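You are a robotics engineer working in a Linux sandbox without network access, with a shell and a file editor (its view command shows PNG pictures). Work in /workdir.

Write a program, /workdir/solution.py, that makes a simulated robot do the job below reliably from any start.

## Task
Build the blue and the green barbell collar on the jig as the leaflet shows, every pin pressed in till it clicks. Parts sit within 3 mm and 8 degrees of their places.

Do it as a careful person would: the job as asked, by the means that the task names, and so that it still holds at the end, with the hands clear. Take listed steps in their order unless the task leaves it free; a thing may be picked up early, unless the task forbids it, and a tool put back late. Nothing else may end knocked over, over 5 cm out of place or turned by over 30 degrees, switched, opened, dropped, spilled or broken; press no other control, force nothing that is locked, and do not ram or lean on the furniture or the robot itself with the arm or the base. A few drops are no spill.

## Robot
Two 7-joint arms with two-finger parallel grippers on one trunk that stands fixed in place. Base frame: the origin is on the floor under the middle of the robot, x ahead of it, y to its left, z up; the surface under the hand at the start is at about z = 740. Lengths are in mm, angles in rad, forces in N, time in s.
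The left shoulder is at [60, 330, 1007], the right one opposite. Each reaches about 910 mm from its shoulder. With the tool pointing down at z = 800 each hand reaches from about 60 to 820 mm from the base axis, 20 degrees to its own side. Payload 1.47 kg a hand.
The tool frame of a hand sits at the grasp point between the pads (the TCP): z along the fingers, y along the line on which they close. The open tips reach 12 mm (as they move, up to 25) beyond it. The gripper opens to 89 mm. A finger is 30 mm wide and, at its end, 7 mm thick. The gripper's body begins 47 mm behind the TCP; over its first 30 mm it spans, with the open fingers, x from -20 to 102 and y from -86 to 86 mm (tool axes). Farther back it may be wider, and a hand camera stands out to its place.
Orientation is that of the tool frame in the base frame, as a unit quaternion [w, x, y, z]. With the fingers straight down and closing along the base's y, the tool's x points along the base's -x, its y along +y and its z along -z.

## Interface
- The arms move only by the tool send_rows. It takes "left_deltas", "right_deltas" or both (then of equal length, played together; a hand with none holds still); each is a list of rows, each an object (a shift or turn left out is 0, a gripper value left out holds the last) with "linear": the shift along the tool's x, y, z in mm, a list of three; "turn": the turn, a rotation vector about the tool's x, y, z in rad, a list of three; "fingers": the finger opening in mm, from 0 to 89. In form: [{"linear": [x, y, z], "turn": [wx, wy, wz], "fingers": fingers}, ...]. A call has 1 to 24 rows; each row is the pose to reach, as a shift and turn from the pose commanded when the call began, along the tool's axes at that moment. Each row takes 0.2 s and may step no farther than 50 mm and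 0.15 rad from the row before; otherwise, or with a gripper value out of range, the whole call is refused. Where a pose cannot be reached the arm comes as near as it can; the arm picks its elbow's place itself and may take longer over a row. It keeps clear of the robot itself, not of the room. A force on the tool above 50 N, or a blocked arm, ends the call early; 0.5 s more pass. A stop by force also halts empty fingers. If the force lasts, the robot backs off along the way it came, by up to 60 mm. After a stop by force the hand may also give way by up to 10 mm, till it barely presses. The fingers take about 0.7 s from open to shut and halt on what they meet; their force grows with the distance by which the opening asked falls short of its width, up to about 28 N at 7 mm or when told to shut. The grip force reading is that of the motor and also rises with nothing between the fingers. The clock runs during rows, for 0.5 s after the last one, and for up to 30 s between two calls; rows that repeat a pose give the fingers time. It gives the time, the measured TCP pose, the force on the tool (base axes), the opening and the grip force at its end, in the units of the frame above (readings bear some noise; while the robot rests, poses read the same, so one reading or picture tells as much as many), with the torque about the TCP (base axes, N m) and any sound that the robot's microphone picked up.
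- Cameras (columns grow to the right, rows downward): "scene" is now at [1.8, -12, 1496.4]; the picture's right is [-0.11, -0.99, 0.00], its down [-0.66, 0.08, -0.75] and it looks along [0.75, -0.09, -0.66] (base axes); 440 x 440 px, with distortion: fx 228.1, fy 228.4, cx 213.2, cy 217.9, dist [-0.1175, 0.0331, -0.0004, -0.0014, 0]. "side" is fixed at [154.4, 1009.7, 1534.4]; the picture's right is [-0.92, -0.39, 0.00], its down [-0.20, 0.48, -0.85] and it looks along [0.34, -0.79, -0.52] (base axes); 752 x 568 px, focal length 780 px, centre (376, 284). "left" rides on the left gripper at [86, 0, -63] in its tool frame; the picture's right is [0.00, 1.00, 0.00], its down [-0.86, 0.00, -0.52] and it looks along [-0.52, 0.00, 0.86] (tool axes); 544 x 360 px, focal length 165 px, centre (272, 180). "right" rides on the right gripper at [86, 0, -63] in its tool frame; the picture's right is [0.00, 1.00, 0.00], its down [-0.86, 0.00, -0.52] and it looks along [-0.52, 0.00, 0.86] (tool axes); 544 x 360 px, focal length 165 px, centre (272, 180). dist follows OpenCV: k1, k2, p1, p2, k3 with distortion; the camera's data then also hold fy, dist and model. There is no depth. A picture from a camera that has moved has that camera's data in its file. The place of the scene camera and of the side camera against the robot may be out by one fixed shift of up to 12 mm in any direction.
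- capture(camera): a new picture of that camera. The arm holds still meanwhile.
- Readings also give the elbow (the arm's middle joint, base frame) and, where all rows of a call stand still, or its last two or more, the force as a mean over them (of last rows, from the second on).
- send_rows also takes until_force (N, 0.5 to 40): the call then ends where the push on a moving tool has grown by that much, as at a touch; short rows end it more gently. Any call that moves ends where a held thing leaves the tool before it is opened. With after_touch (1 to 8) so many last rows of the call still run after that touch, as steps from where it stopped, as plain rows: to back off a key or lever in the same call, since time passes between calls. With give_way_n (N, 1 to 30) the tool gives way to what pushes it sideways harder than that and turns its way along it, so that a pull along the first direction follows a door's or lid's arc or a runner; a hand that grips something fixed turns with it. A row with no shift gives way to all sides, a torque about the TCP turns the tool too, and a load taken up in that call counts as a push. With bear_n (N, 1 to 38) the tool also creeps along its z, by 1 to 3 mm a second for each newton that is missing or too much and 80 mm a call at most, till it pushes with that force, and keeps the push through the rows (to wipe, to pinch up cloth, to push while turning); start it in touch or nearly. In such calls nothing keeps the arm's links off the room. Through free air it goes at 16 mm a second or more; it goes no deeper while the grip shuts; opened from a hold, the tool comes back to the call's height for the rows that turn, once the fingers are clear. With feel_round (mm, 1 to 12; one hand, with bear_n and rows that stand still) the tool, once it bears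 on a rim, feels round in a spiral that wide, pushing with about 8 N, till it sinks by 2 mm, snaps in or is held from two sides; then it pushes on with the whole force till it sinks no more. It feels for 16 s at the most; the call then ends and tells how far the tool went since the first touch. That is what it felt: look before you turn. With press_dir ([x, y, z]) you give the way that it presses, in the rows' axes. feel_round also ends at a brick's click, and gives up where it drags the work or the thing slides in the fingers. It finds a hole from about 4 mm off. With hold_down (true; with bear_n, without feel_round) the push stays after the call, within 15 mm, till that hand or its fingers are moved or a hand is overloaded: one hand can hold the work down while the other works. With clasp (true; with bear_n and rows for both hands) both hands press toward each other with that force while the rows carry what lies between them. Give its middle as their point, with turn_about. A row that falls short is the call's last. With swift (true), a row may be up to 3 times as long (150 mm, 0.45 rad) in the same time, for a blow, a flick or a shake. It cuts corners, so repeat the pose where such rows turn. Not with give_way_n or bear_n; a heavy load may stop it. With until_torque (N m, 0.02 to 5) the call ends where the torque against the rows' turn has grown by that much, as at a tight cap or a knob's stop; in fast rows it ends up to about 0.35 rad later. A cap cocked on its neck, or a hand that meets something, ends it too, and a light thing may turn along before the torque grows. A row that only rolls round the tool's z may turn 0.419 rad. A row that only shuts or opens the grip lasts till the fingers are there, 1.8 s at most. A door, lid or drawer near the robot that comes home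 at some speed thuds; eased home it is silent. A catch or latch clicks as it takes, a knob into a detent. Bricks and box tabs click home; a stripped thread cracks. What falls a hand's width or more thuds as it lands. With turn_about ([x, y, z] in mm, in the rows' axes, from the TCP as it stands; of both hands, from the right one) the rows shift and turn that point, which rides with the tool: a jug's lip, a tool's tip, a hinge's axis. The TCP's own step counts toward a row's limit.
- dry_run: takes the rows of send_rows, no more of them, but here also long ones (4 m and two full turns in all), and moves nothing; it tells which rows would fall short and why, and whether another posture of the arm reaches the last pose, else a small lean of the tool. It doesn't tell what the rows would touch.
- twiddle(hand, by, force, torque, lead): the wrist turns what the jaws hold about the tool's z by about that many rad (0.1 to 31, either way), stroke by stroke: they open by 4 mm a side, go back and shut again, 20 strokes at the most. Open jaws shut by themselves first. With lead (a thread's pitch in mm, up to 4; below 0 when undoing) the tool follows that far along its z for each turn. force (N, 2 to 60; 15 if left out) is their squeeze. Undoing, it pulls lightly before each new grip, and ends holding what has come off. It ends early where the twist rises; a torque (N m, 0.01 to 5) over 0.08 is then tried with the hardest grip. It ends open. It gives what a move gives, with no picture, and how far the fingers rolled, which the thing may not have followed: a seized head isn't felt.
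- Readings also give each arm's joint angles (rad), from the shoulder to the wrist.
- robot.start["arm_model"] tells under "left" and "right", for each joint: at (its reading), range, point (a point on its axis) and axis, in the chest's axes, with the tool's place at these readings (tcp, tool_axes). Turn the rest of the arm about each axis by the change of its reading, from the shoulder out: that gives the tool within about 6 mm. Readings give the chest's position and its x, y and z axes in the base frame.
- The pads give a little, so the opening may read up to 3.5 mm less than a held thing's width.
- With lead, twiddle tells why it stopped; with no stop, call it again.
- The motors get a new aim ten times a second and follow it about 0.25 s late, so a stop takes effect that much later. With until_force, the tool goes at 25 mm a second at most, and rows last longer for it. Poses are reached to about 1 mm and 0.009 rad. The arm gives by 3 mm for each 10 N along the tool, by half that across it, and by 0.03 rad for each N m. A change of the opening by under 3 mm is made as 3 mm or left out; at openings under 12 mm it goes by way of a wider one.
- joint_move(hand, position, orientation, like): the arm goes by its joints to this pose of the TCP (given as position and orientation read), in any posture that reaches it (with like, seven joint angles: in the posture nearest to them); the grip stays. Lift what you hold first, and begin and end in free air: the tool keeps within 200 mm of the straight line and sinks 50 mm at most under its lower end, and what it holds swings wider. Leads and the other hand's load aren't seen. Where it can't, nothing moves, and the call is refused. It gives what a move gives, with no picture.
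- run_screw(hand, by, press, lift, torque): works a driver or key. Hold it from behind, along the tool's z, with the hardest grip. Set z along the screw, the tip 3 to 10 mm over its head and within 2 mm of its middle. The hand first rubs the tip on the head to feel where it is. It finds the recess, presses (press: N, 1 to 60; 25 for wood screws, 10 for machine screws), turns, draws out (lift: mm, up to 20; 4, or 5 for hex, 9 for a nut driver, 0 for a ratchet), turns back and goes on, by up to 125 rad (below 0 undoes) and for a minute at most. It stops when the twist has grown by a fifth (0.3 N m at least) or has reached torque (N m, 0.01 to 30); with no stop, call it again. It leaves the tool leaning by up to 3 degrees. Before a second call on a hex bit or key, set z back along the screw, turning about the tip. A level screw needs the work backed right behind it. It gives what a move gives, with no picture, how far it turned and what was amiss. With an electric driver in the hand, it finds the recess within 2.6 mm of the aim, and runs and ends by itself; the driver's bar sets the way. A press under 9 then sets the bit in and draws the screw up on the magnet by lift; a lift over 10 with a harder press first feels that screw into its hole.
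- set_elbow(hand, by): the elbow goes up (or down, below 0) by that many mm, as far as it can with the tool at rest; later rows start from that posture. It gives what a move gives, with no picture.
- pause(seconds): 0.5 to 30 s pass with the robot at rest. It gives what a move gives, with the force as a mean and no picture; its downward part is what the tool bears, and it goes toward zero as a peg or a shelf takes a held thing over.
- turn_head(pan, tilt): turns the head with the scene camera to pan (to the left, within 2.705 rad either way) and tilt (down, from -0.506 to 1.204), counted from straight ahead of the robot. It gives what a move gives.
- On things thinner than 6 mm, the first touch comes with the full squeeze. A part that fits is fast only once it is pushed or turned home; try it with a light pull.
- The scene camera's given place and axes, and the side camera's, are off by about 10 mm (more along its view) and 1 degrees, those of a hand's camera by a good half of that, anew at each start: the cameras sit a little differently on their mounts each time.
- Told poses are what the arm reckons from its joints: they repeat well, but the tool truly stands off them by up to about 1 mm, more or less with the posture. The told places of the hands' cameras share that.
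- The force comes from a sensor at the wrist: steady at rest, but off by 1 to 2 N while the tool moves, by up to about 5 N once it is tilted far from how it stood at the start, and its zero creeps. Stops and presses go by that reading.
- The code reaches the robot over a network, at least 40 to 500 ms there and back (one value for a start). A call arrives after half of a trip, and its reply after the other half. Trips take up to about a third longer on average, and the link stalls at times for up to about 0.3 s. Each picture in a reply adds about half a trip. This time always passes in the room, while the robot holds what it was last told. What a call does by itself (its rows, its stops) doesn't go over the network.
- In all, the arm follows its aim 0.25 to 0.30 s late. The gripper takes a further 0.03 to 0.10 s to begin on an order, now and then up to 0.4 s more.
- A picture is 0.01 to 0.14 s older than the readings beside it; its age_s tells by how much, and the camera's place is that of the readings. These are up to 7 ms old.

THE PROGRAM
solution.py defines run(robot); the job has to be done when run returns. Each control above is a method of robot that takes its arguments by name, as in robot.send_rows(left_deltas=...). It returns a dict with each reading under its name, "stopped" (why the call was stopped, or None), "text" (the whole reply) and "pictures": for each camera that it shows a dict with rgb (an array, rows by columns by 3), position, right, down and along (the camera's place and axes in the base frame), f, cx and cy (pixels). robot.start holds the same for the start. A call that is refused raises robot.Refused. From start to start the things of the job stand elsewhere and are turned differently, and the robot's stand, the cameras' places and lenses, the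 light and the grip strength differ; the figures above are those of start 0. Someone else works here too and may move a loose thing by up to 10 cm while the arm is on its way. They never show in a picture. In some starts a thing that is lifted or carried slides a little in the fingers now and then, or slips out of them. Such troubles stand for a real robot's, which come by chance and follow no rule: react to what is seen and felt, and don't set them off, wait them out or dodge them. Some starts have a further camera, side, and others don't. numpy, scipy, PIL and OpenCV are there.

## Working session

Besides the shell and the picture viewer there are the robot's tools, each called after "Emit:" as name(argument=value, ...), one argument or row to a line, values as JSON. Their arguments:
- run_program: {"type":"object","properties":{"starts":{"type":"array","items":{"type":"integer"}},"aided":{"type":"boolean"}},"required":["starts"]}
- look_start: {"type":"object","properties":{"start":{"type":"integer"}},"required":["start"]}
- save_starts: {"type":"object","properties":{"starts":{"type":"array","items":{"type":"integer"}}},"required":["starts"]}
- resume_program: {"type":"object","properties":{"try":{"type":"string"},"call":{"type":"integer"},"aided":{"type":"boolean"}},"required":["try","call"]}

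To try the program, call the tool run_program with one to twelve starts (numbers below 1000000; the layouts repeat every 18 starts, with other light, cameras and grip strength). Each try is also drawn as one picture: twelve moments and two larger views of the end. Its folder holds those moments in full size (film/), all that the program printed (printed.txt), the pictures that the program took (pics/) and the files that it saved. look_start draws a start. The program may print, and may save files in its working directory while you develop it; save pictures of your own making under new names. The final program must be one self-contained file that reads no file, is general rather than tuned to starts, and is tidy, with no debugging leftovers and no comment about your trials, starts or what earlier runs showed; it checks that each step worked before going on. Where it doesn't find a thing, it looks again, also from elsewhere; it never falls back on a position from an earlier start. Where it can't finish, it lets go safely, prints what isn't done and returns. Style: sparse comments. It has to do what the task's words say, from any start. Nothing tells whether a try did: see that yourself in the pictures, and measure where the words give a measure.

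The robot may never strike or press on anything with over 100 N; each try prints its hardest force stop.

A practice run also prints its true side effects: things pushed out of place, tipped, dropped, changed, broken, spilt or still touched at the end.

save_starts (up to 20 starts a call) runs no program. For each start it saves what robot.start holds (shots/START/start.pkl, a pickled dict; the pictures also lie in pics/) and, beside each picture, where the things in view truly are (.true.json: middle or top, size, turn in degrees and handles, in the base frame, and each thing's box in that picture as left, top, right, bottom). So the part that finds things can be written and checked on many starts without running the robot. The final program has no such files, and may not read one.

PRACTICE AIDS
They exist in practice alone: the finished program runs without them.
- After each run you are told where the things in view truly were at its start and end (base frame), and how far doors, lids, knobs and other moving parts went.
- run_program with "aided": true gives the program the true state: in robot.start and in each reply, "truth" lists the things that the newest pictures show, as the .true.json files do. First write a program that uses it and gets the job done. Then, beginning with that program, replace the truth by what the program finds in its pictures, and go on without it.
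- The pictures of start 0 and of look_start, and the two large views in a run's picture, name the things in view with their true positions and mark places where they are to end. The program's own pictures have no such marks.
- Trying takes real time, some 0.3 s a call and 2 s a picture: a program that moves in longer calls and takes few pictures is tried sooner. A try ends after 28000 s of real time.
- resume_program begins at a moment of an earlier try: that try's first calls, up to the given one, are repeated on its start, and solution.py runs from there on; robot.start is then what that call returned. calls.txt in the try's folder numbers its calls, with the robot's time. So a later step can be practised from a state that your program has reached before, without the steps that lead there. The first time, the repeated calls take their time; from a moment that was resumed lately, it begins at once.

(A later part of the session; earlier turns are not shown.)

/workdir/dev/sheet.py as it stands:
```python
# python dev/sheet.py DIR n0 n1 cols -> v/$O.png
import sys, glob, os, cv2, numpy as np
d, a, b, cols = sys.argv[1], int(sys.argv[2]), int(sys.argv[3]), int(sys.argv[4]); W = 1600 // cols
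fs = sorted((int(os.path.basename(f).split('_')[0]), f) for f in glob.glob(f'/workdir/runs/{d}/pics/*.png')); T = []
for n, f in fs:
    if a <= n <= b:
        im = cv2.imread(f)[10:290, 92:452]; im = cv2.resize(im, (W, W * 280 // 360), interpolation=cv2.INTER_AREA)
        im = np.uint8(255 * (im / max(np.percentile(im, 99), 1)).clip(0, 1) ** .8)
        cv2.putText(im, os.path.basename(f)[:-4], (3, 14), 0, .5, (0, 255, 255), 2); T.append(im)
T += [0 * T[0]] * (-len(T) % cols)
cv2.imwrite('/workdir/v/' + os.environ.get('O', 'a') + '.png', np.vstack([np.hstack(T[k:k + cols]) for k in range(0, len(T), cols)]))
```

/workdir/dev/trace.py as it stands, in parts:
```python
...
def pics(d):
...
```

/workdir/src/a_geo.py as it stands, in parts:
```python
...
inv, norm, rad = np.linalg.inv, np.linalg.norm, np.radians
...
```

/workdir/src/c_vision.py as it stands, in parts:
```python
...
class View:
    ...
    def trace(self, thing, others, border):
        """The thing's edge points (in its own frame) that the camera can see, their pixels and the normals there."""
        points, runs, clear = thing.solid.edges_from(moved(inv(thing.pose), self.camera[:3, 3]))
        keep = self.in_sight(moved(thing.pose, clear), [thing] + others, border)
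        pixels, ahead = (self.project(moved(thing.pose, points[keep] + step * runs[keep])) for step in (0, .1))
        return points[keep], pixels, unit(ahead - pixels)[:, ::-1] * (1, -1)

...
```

View /workdir/v/a.png

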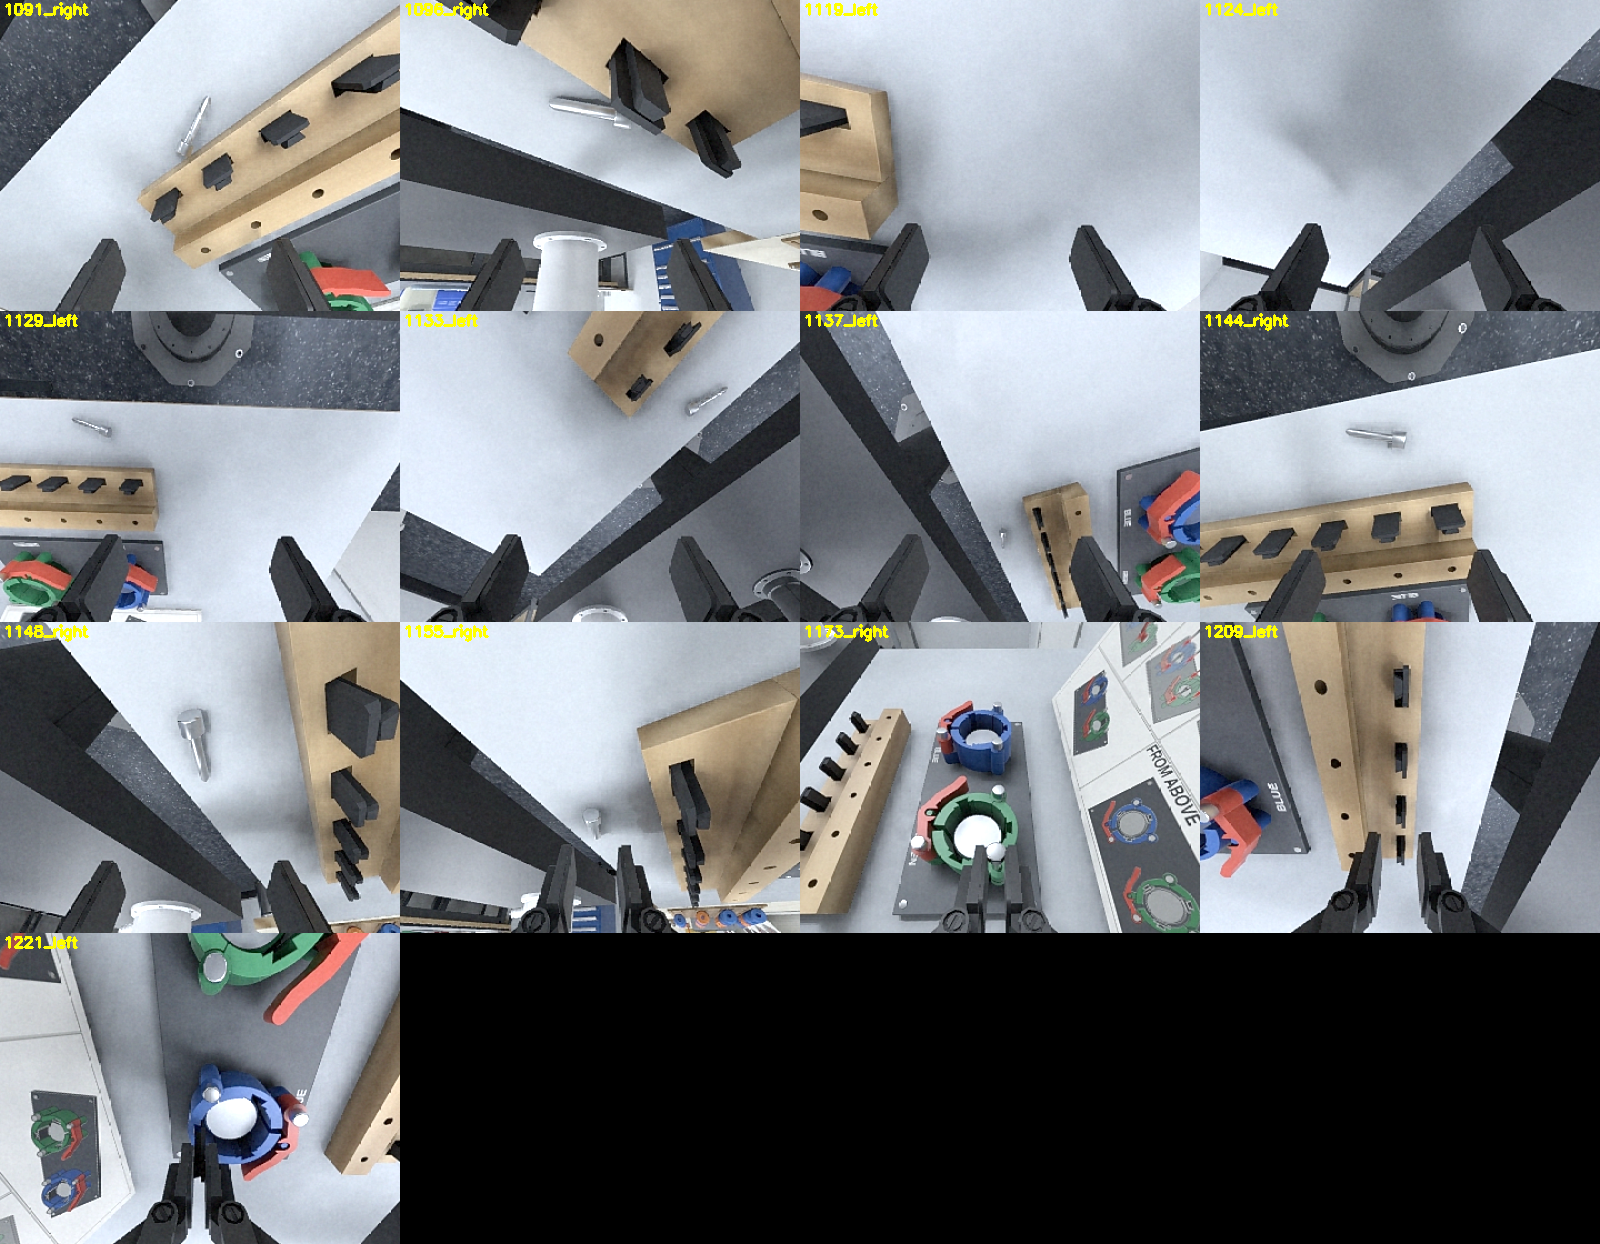

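```bash
cd /workdir && O=a python dev/sheet.py 033_start50 876 990 5; O=b python dev/sheet.py 033_start50 1220 1415 5
```

```text
(no output)
```

View /workdir/v/a.png

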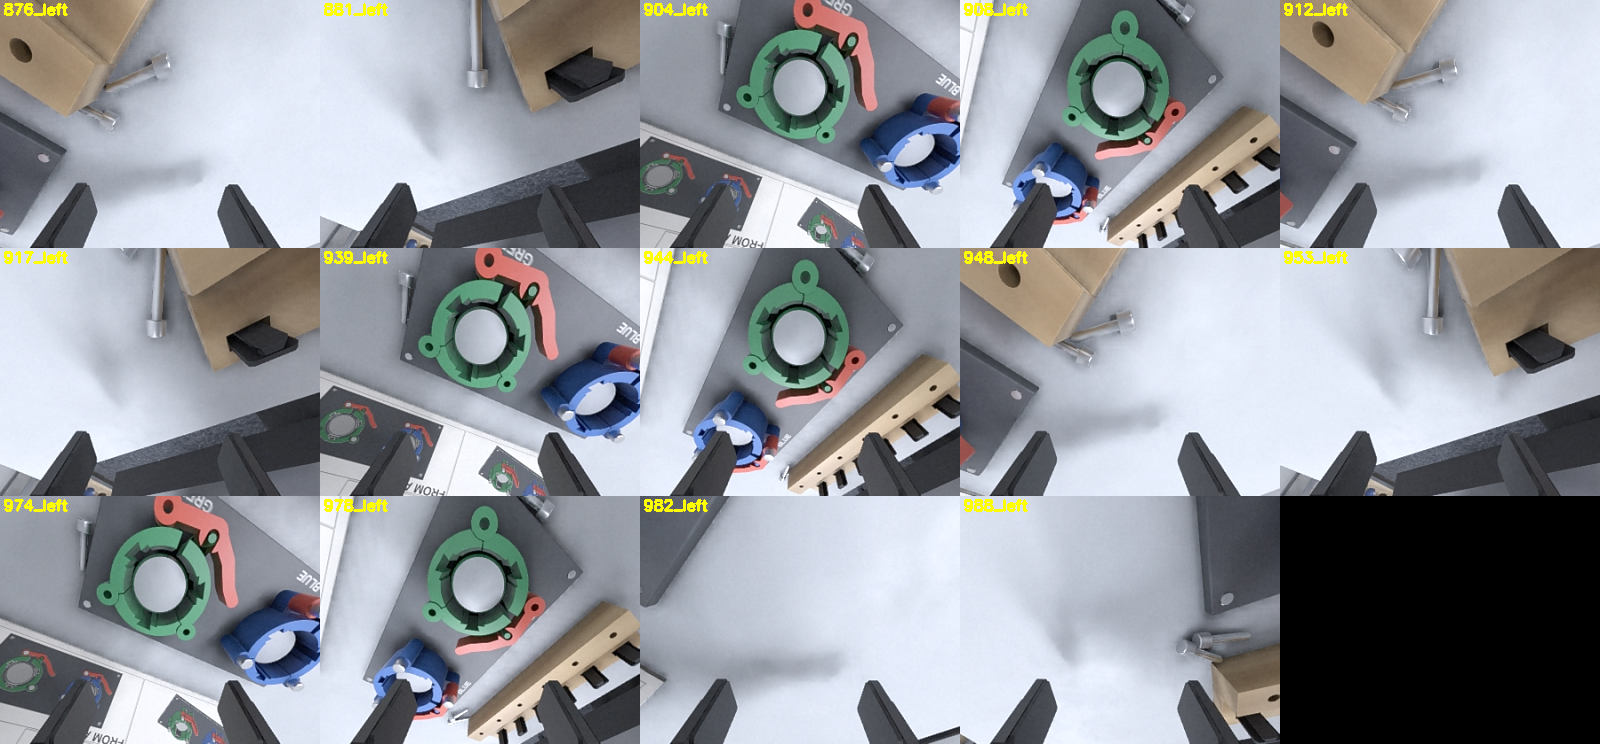

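View /workdir/v/b.png

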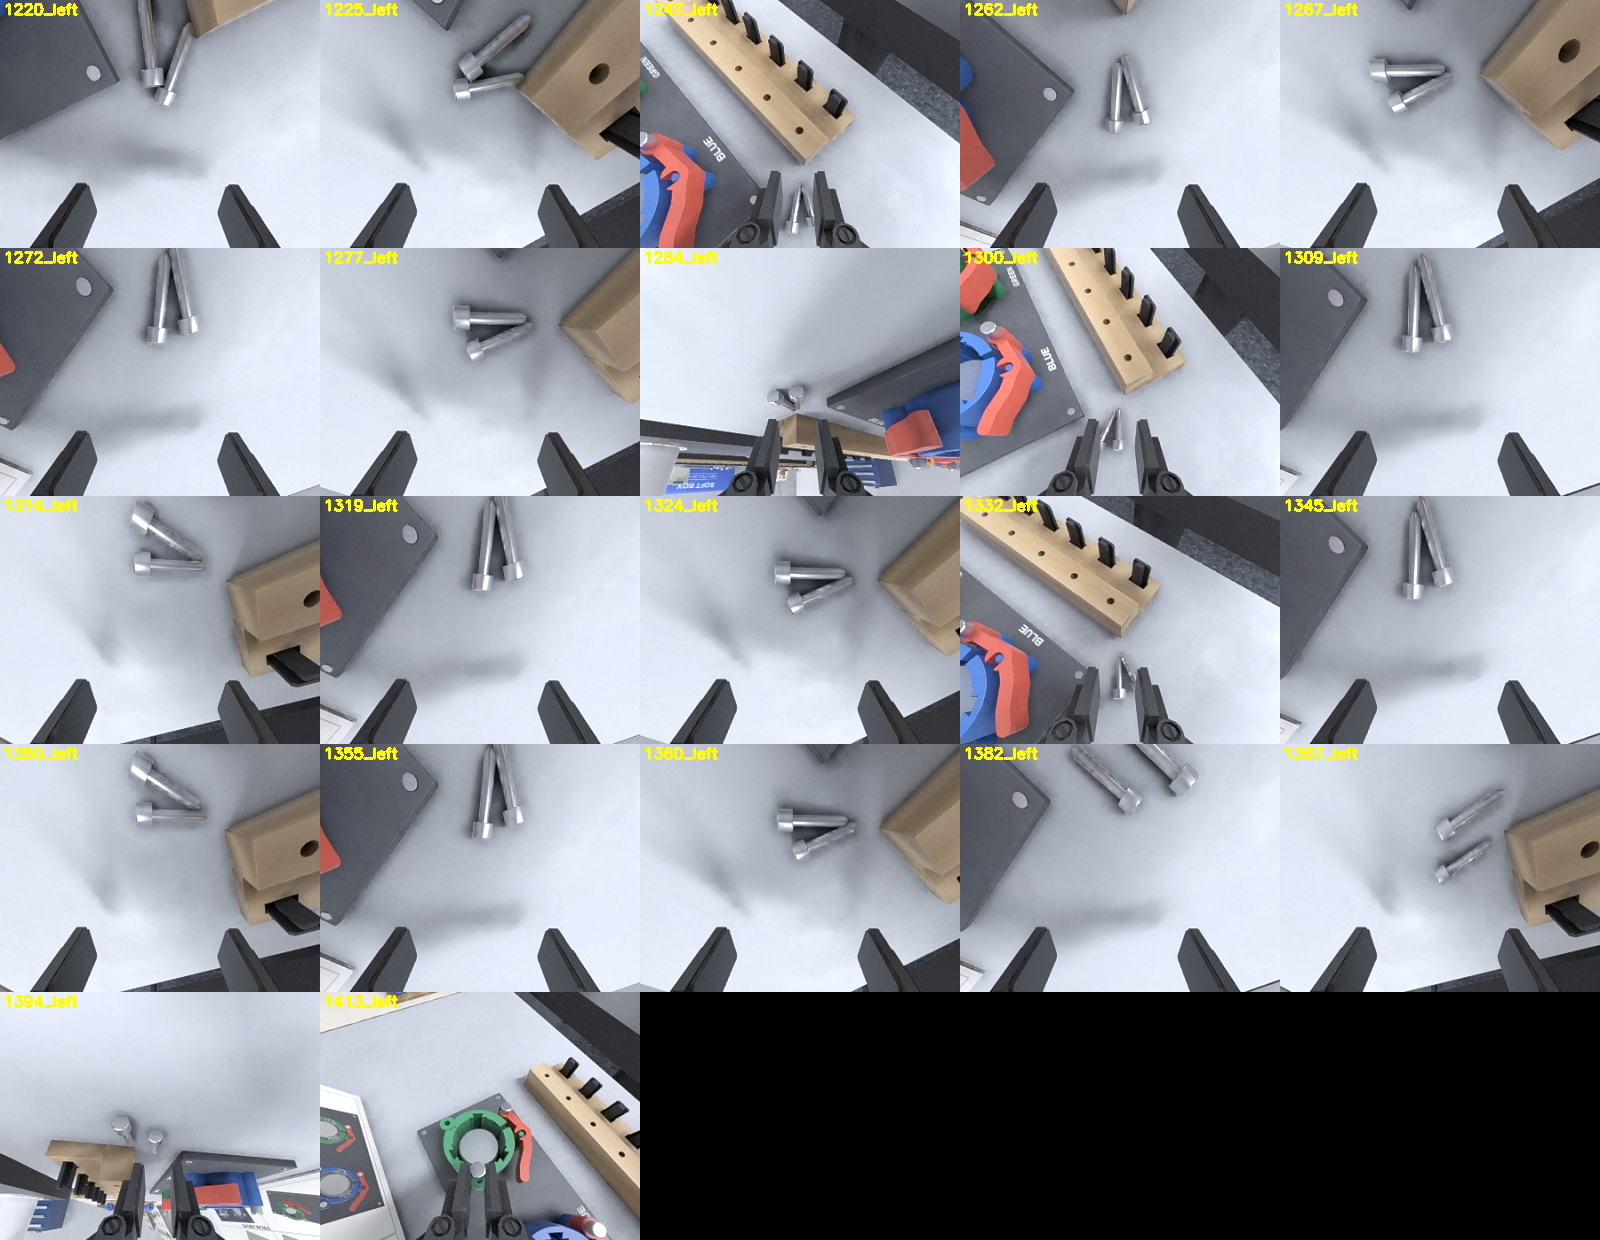

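```bash
cd /workdir && python - <<'EOF'
import importlib.util, numpy as np, cv2
s=importlib.util.spec_from_file_location('t','/workdir/dev/trace.py'); t=importlib.util.module_from_spec(s); s.loader.exec_module(t)
J={46:(575,-33),47:(575,117),48:(575,117),49:(525,-83),50:(575,117),51:(575,67),52:(575,67),53:(525,17),54:(675,67),55:(675,-33)}
# finger gap seen in the picture is unknown; sort the pictures by the aim of the camera instead
for st,(x,b) in J.items():
    out=''
    for n,side,p,R,q in t.pics(f'/workdir/runs/033_start{st}')[28:]:
        def aim(dist):
            a=np.interp(dist,(110,170),(.08,.35)); return p+dist*R@(-np.sin(a),0,np.cos(a))
        onjig=-75<q[0]-x<70 and -215<q[1]-b<75
        if any(abs(aim(d)[2]-744)<1.5 for d in (100,115,135)) and R[2,2]<-.85 and not (onjig and q[2]>845): c='.'
        elif any(min(np.linalg.norm(aim(d)-(x,y,780)) for y in (b,b-140))<4 for d in (135,150,170)): c='c'
        elif q[2]>862 or (q[2]>848 and not onjig): c='-'
        elif onjig and q[2]>805: c='J'
        else: c='p'
        out+=c
    print(st,out)
EOF
```

```text
46 pJJpJJpJJpJJpJJpJJpJJpJJcccc-----J-------J--.pccccppp.pJ..pJ..pJ..pJ.pppppJ..pppJpJJpJppJJpJppJJpJJcccc
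47 p.ppJJpJJpJJpJJpJJpJJpJJpJJpJJcccc-----J-------J--..pJ..pJ..pJ..ccpppJ..pJ..pJpJJpJppJJJpJppJppJJcccc
48 pJJpJJpJJpJJpJJpJJpJJpJJcccc-----J-------J--..pJ..pJ..ccJp...ppJ..pppJ.pppppJ..p.p.ppJ..p.ppJpJJpJppJJpJppJppJJcccc
49 ..pp.ppJJpJJpJJpJJpJJpJJpJJpJJpJJcccc-----J-------J--..ppppJ..ppppJ..pJ..pJ..pppJ..pp---..pJpJppJJpJJpJJppJJpJJcccc
50 pJJpJJpJJpJJpJJpJJpJJpJJcccc-----J-------J--..ppppJ..ppppJJ.ccpp.ppJ.pccppccppccpp.pccp..pppppJ-----J-------J--.ppppppppppppppppppppJpppJpJJpJppJJpJppJppJJcccc
51 pppJJpJJpJJJJccccJJJpJJpJJpJJpJJpJJcccc-----J-------J--..pJ..pJ.ppJ..cc.ppJp.pJ..pJpJJpJppJJpJppJJpJJcccc
52 .ppppppJJpJJpJJpJJpJJpJJpJJpJJpJJcccc-----J-------J--..pJ..pppJ.pp.ppJ.ppJ..pJ..pppJpJJpJppJJpJppJJpJJcccc
53 p.ppJJpJJpJJpJJpJJpJJpJJppJJpJJcccc-----J-------J--..pJp.ccp.ppppppppppccpppJpppJ..pJp.pppppJ..pJ..pJpJJpJppJJpJJpJJpJJcccccccc
54 p.JJJpJJpJJJpJJpJJpJJpJJpJJpJJcccc-----J-------J--p.pJppccpp..pJ..pJp.pJ..p..pJ..-----J-------J--..pJpJJpJJpJJpJppJJpJJcccc
55 p.ppJJpJJpJJpJJpJJpJJpJJJpJJpJJcccc-----J-------J--p.pJp.ppppJp.pJ..pJ..pppJ..ppppppppJpJJpJJpJJpJppJJpJJcccc
```

```bash
cd /workdir && python - <<'EOF'
import importlib.util, numpy as np, cv2
s=importlib.util.spec_from_file_location('t','/workdir/dev/trace.py'); t=importlib.util.module_from_spec(s); s.loader.exec_module(t)
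T=[]
for st,idx in ((51,[8,9,10,11,12,14,16,17,18,19]),(54,[8,9,10,11]),(55,[22,23,24,25]),(53,[-8,-7,-6,-5,-4,-3,-2])):
    P=t.pics(f'/workdir/runs/033_start{st}')[28:]
    for k in idx:
        n,side=P[k][:2]; im=cv2.imread(f'/workdir/runs/033_start{st}/pics/{n:03d}_{side}.png')[40:300,112:432]
        im=np.uint8(255*(im/max(np.percentile(im,99),1)).clip(0,1)**.8); cv2.putText(im,f'{st} #{n}',(3,14),0,.5,(0,255,255),2); T.append(im)
cv2.imwrite('v/a.png',np.vstack([np.hstack(T[k:k+5]) for k in range(0,25,5)]))
EOF
```

```text
(no output)
```

View /workdir/v/a.png

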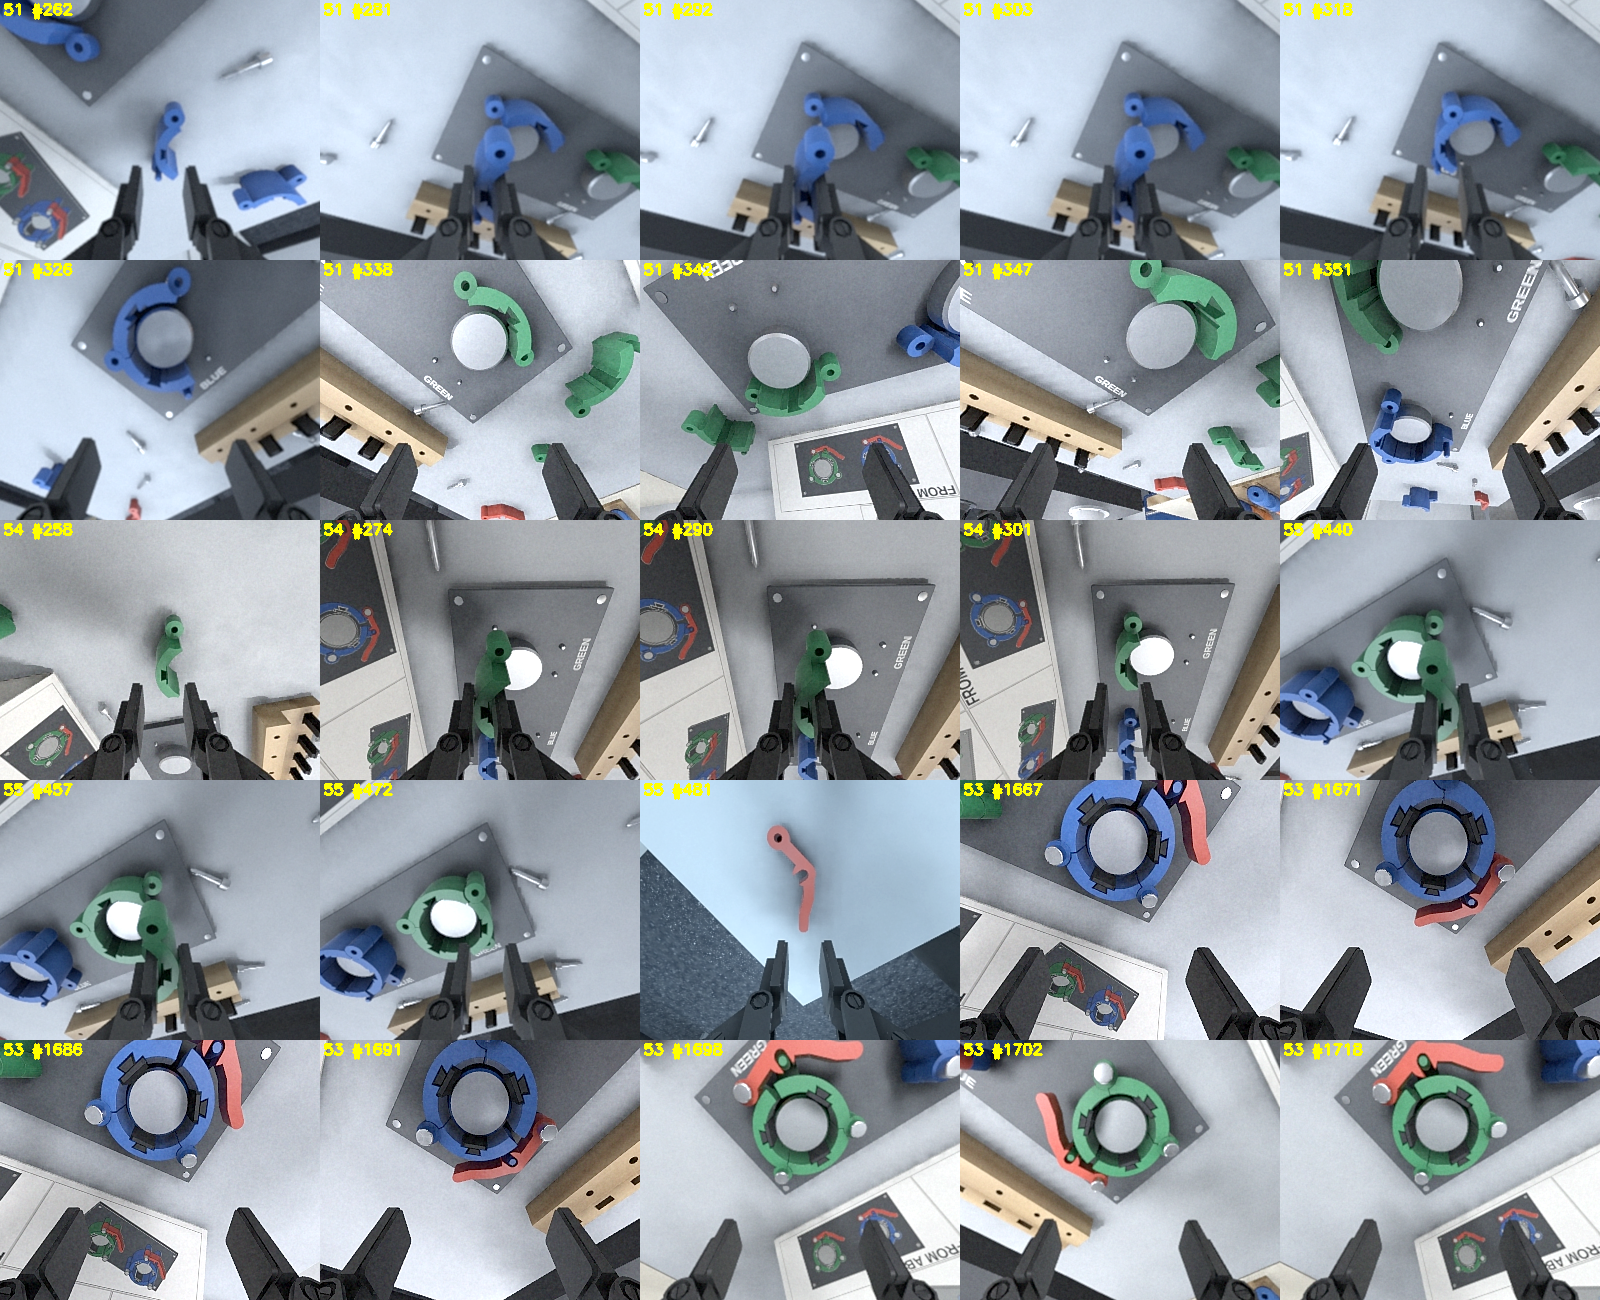

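```bash
cd /workdir && for d in runs/033_*; do cmp solution.py $d/solution.py || echo DIFF; done; md5sum solution.py; grep -n "open(\|print(\|^import\|^from\|truth\|pickle\|LOG\|SHOW" solution.py | cut -c1-130
```

```text
dd10f1ece3a5d58cd96c127ef16337cb  solution.py
5:import contextlib
6:import functools
7:import itertools
8:from collections import defaultdict, namedtuple
10:import cv2
11:import numpy as np
12:from scipy.spatial import ConvexHull
13:from scipy.spatial.transform import Rotation
2412:        print(f'Stopped: {trouble}. Not done: {left if builder.tasks else "everything"}.')
```

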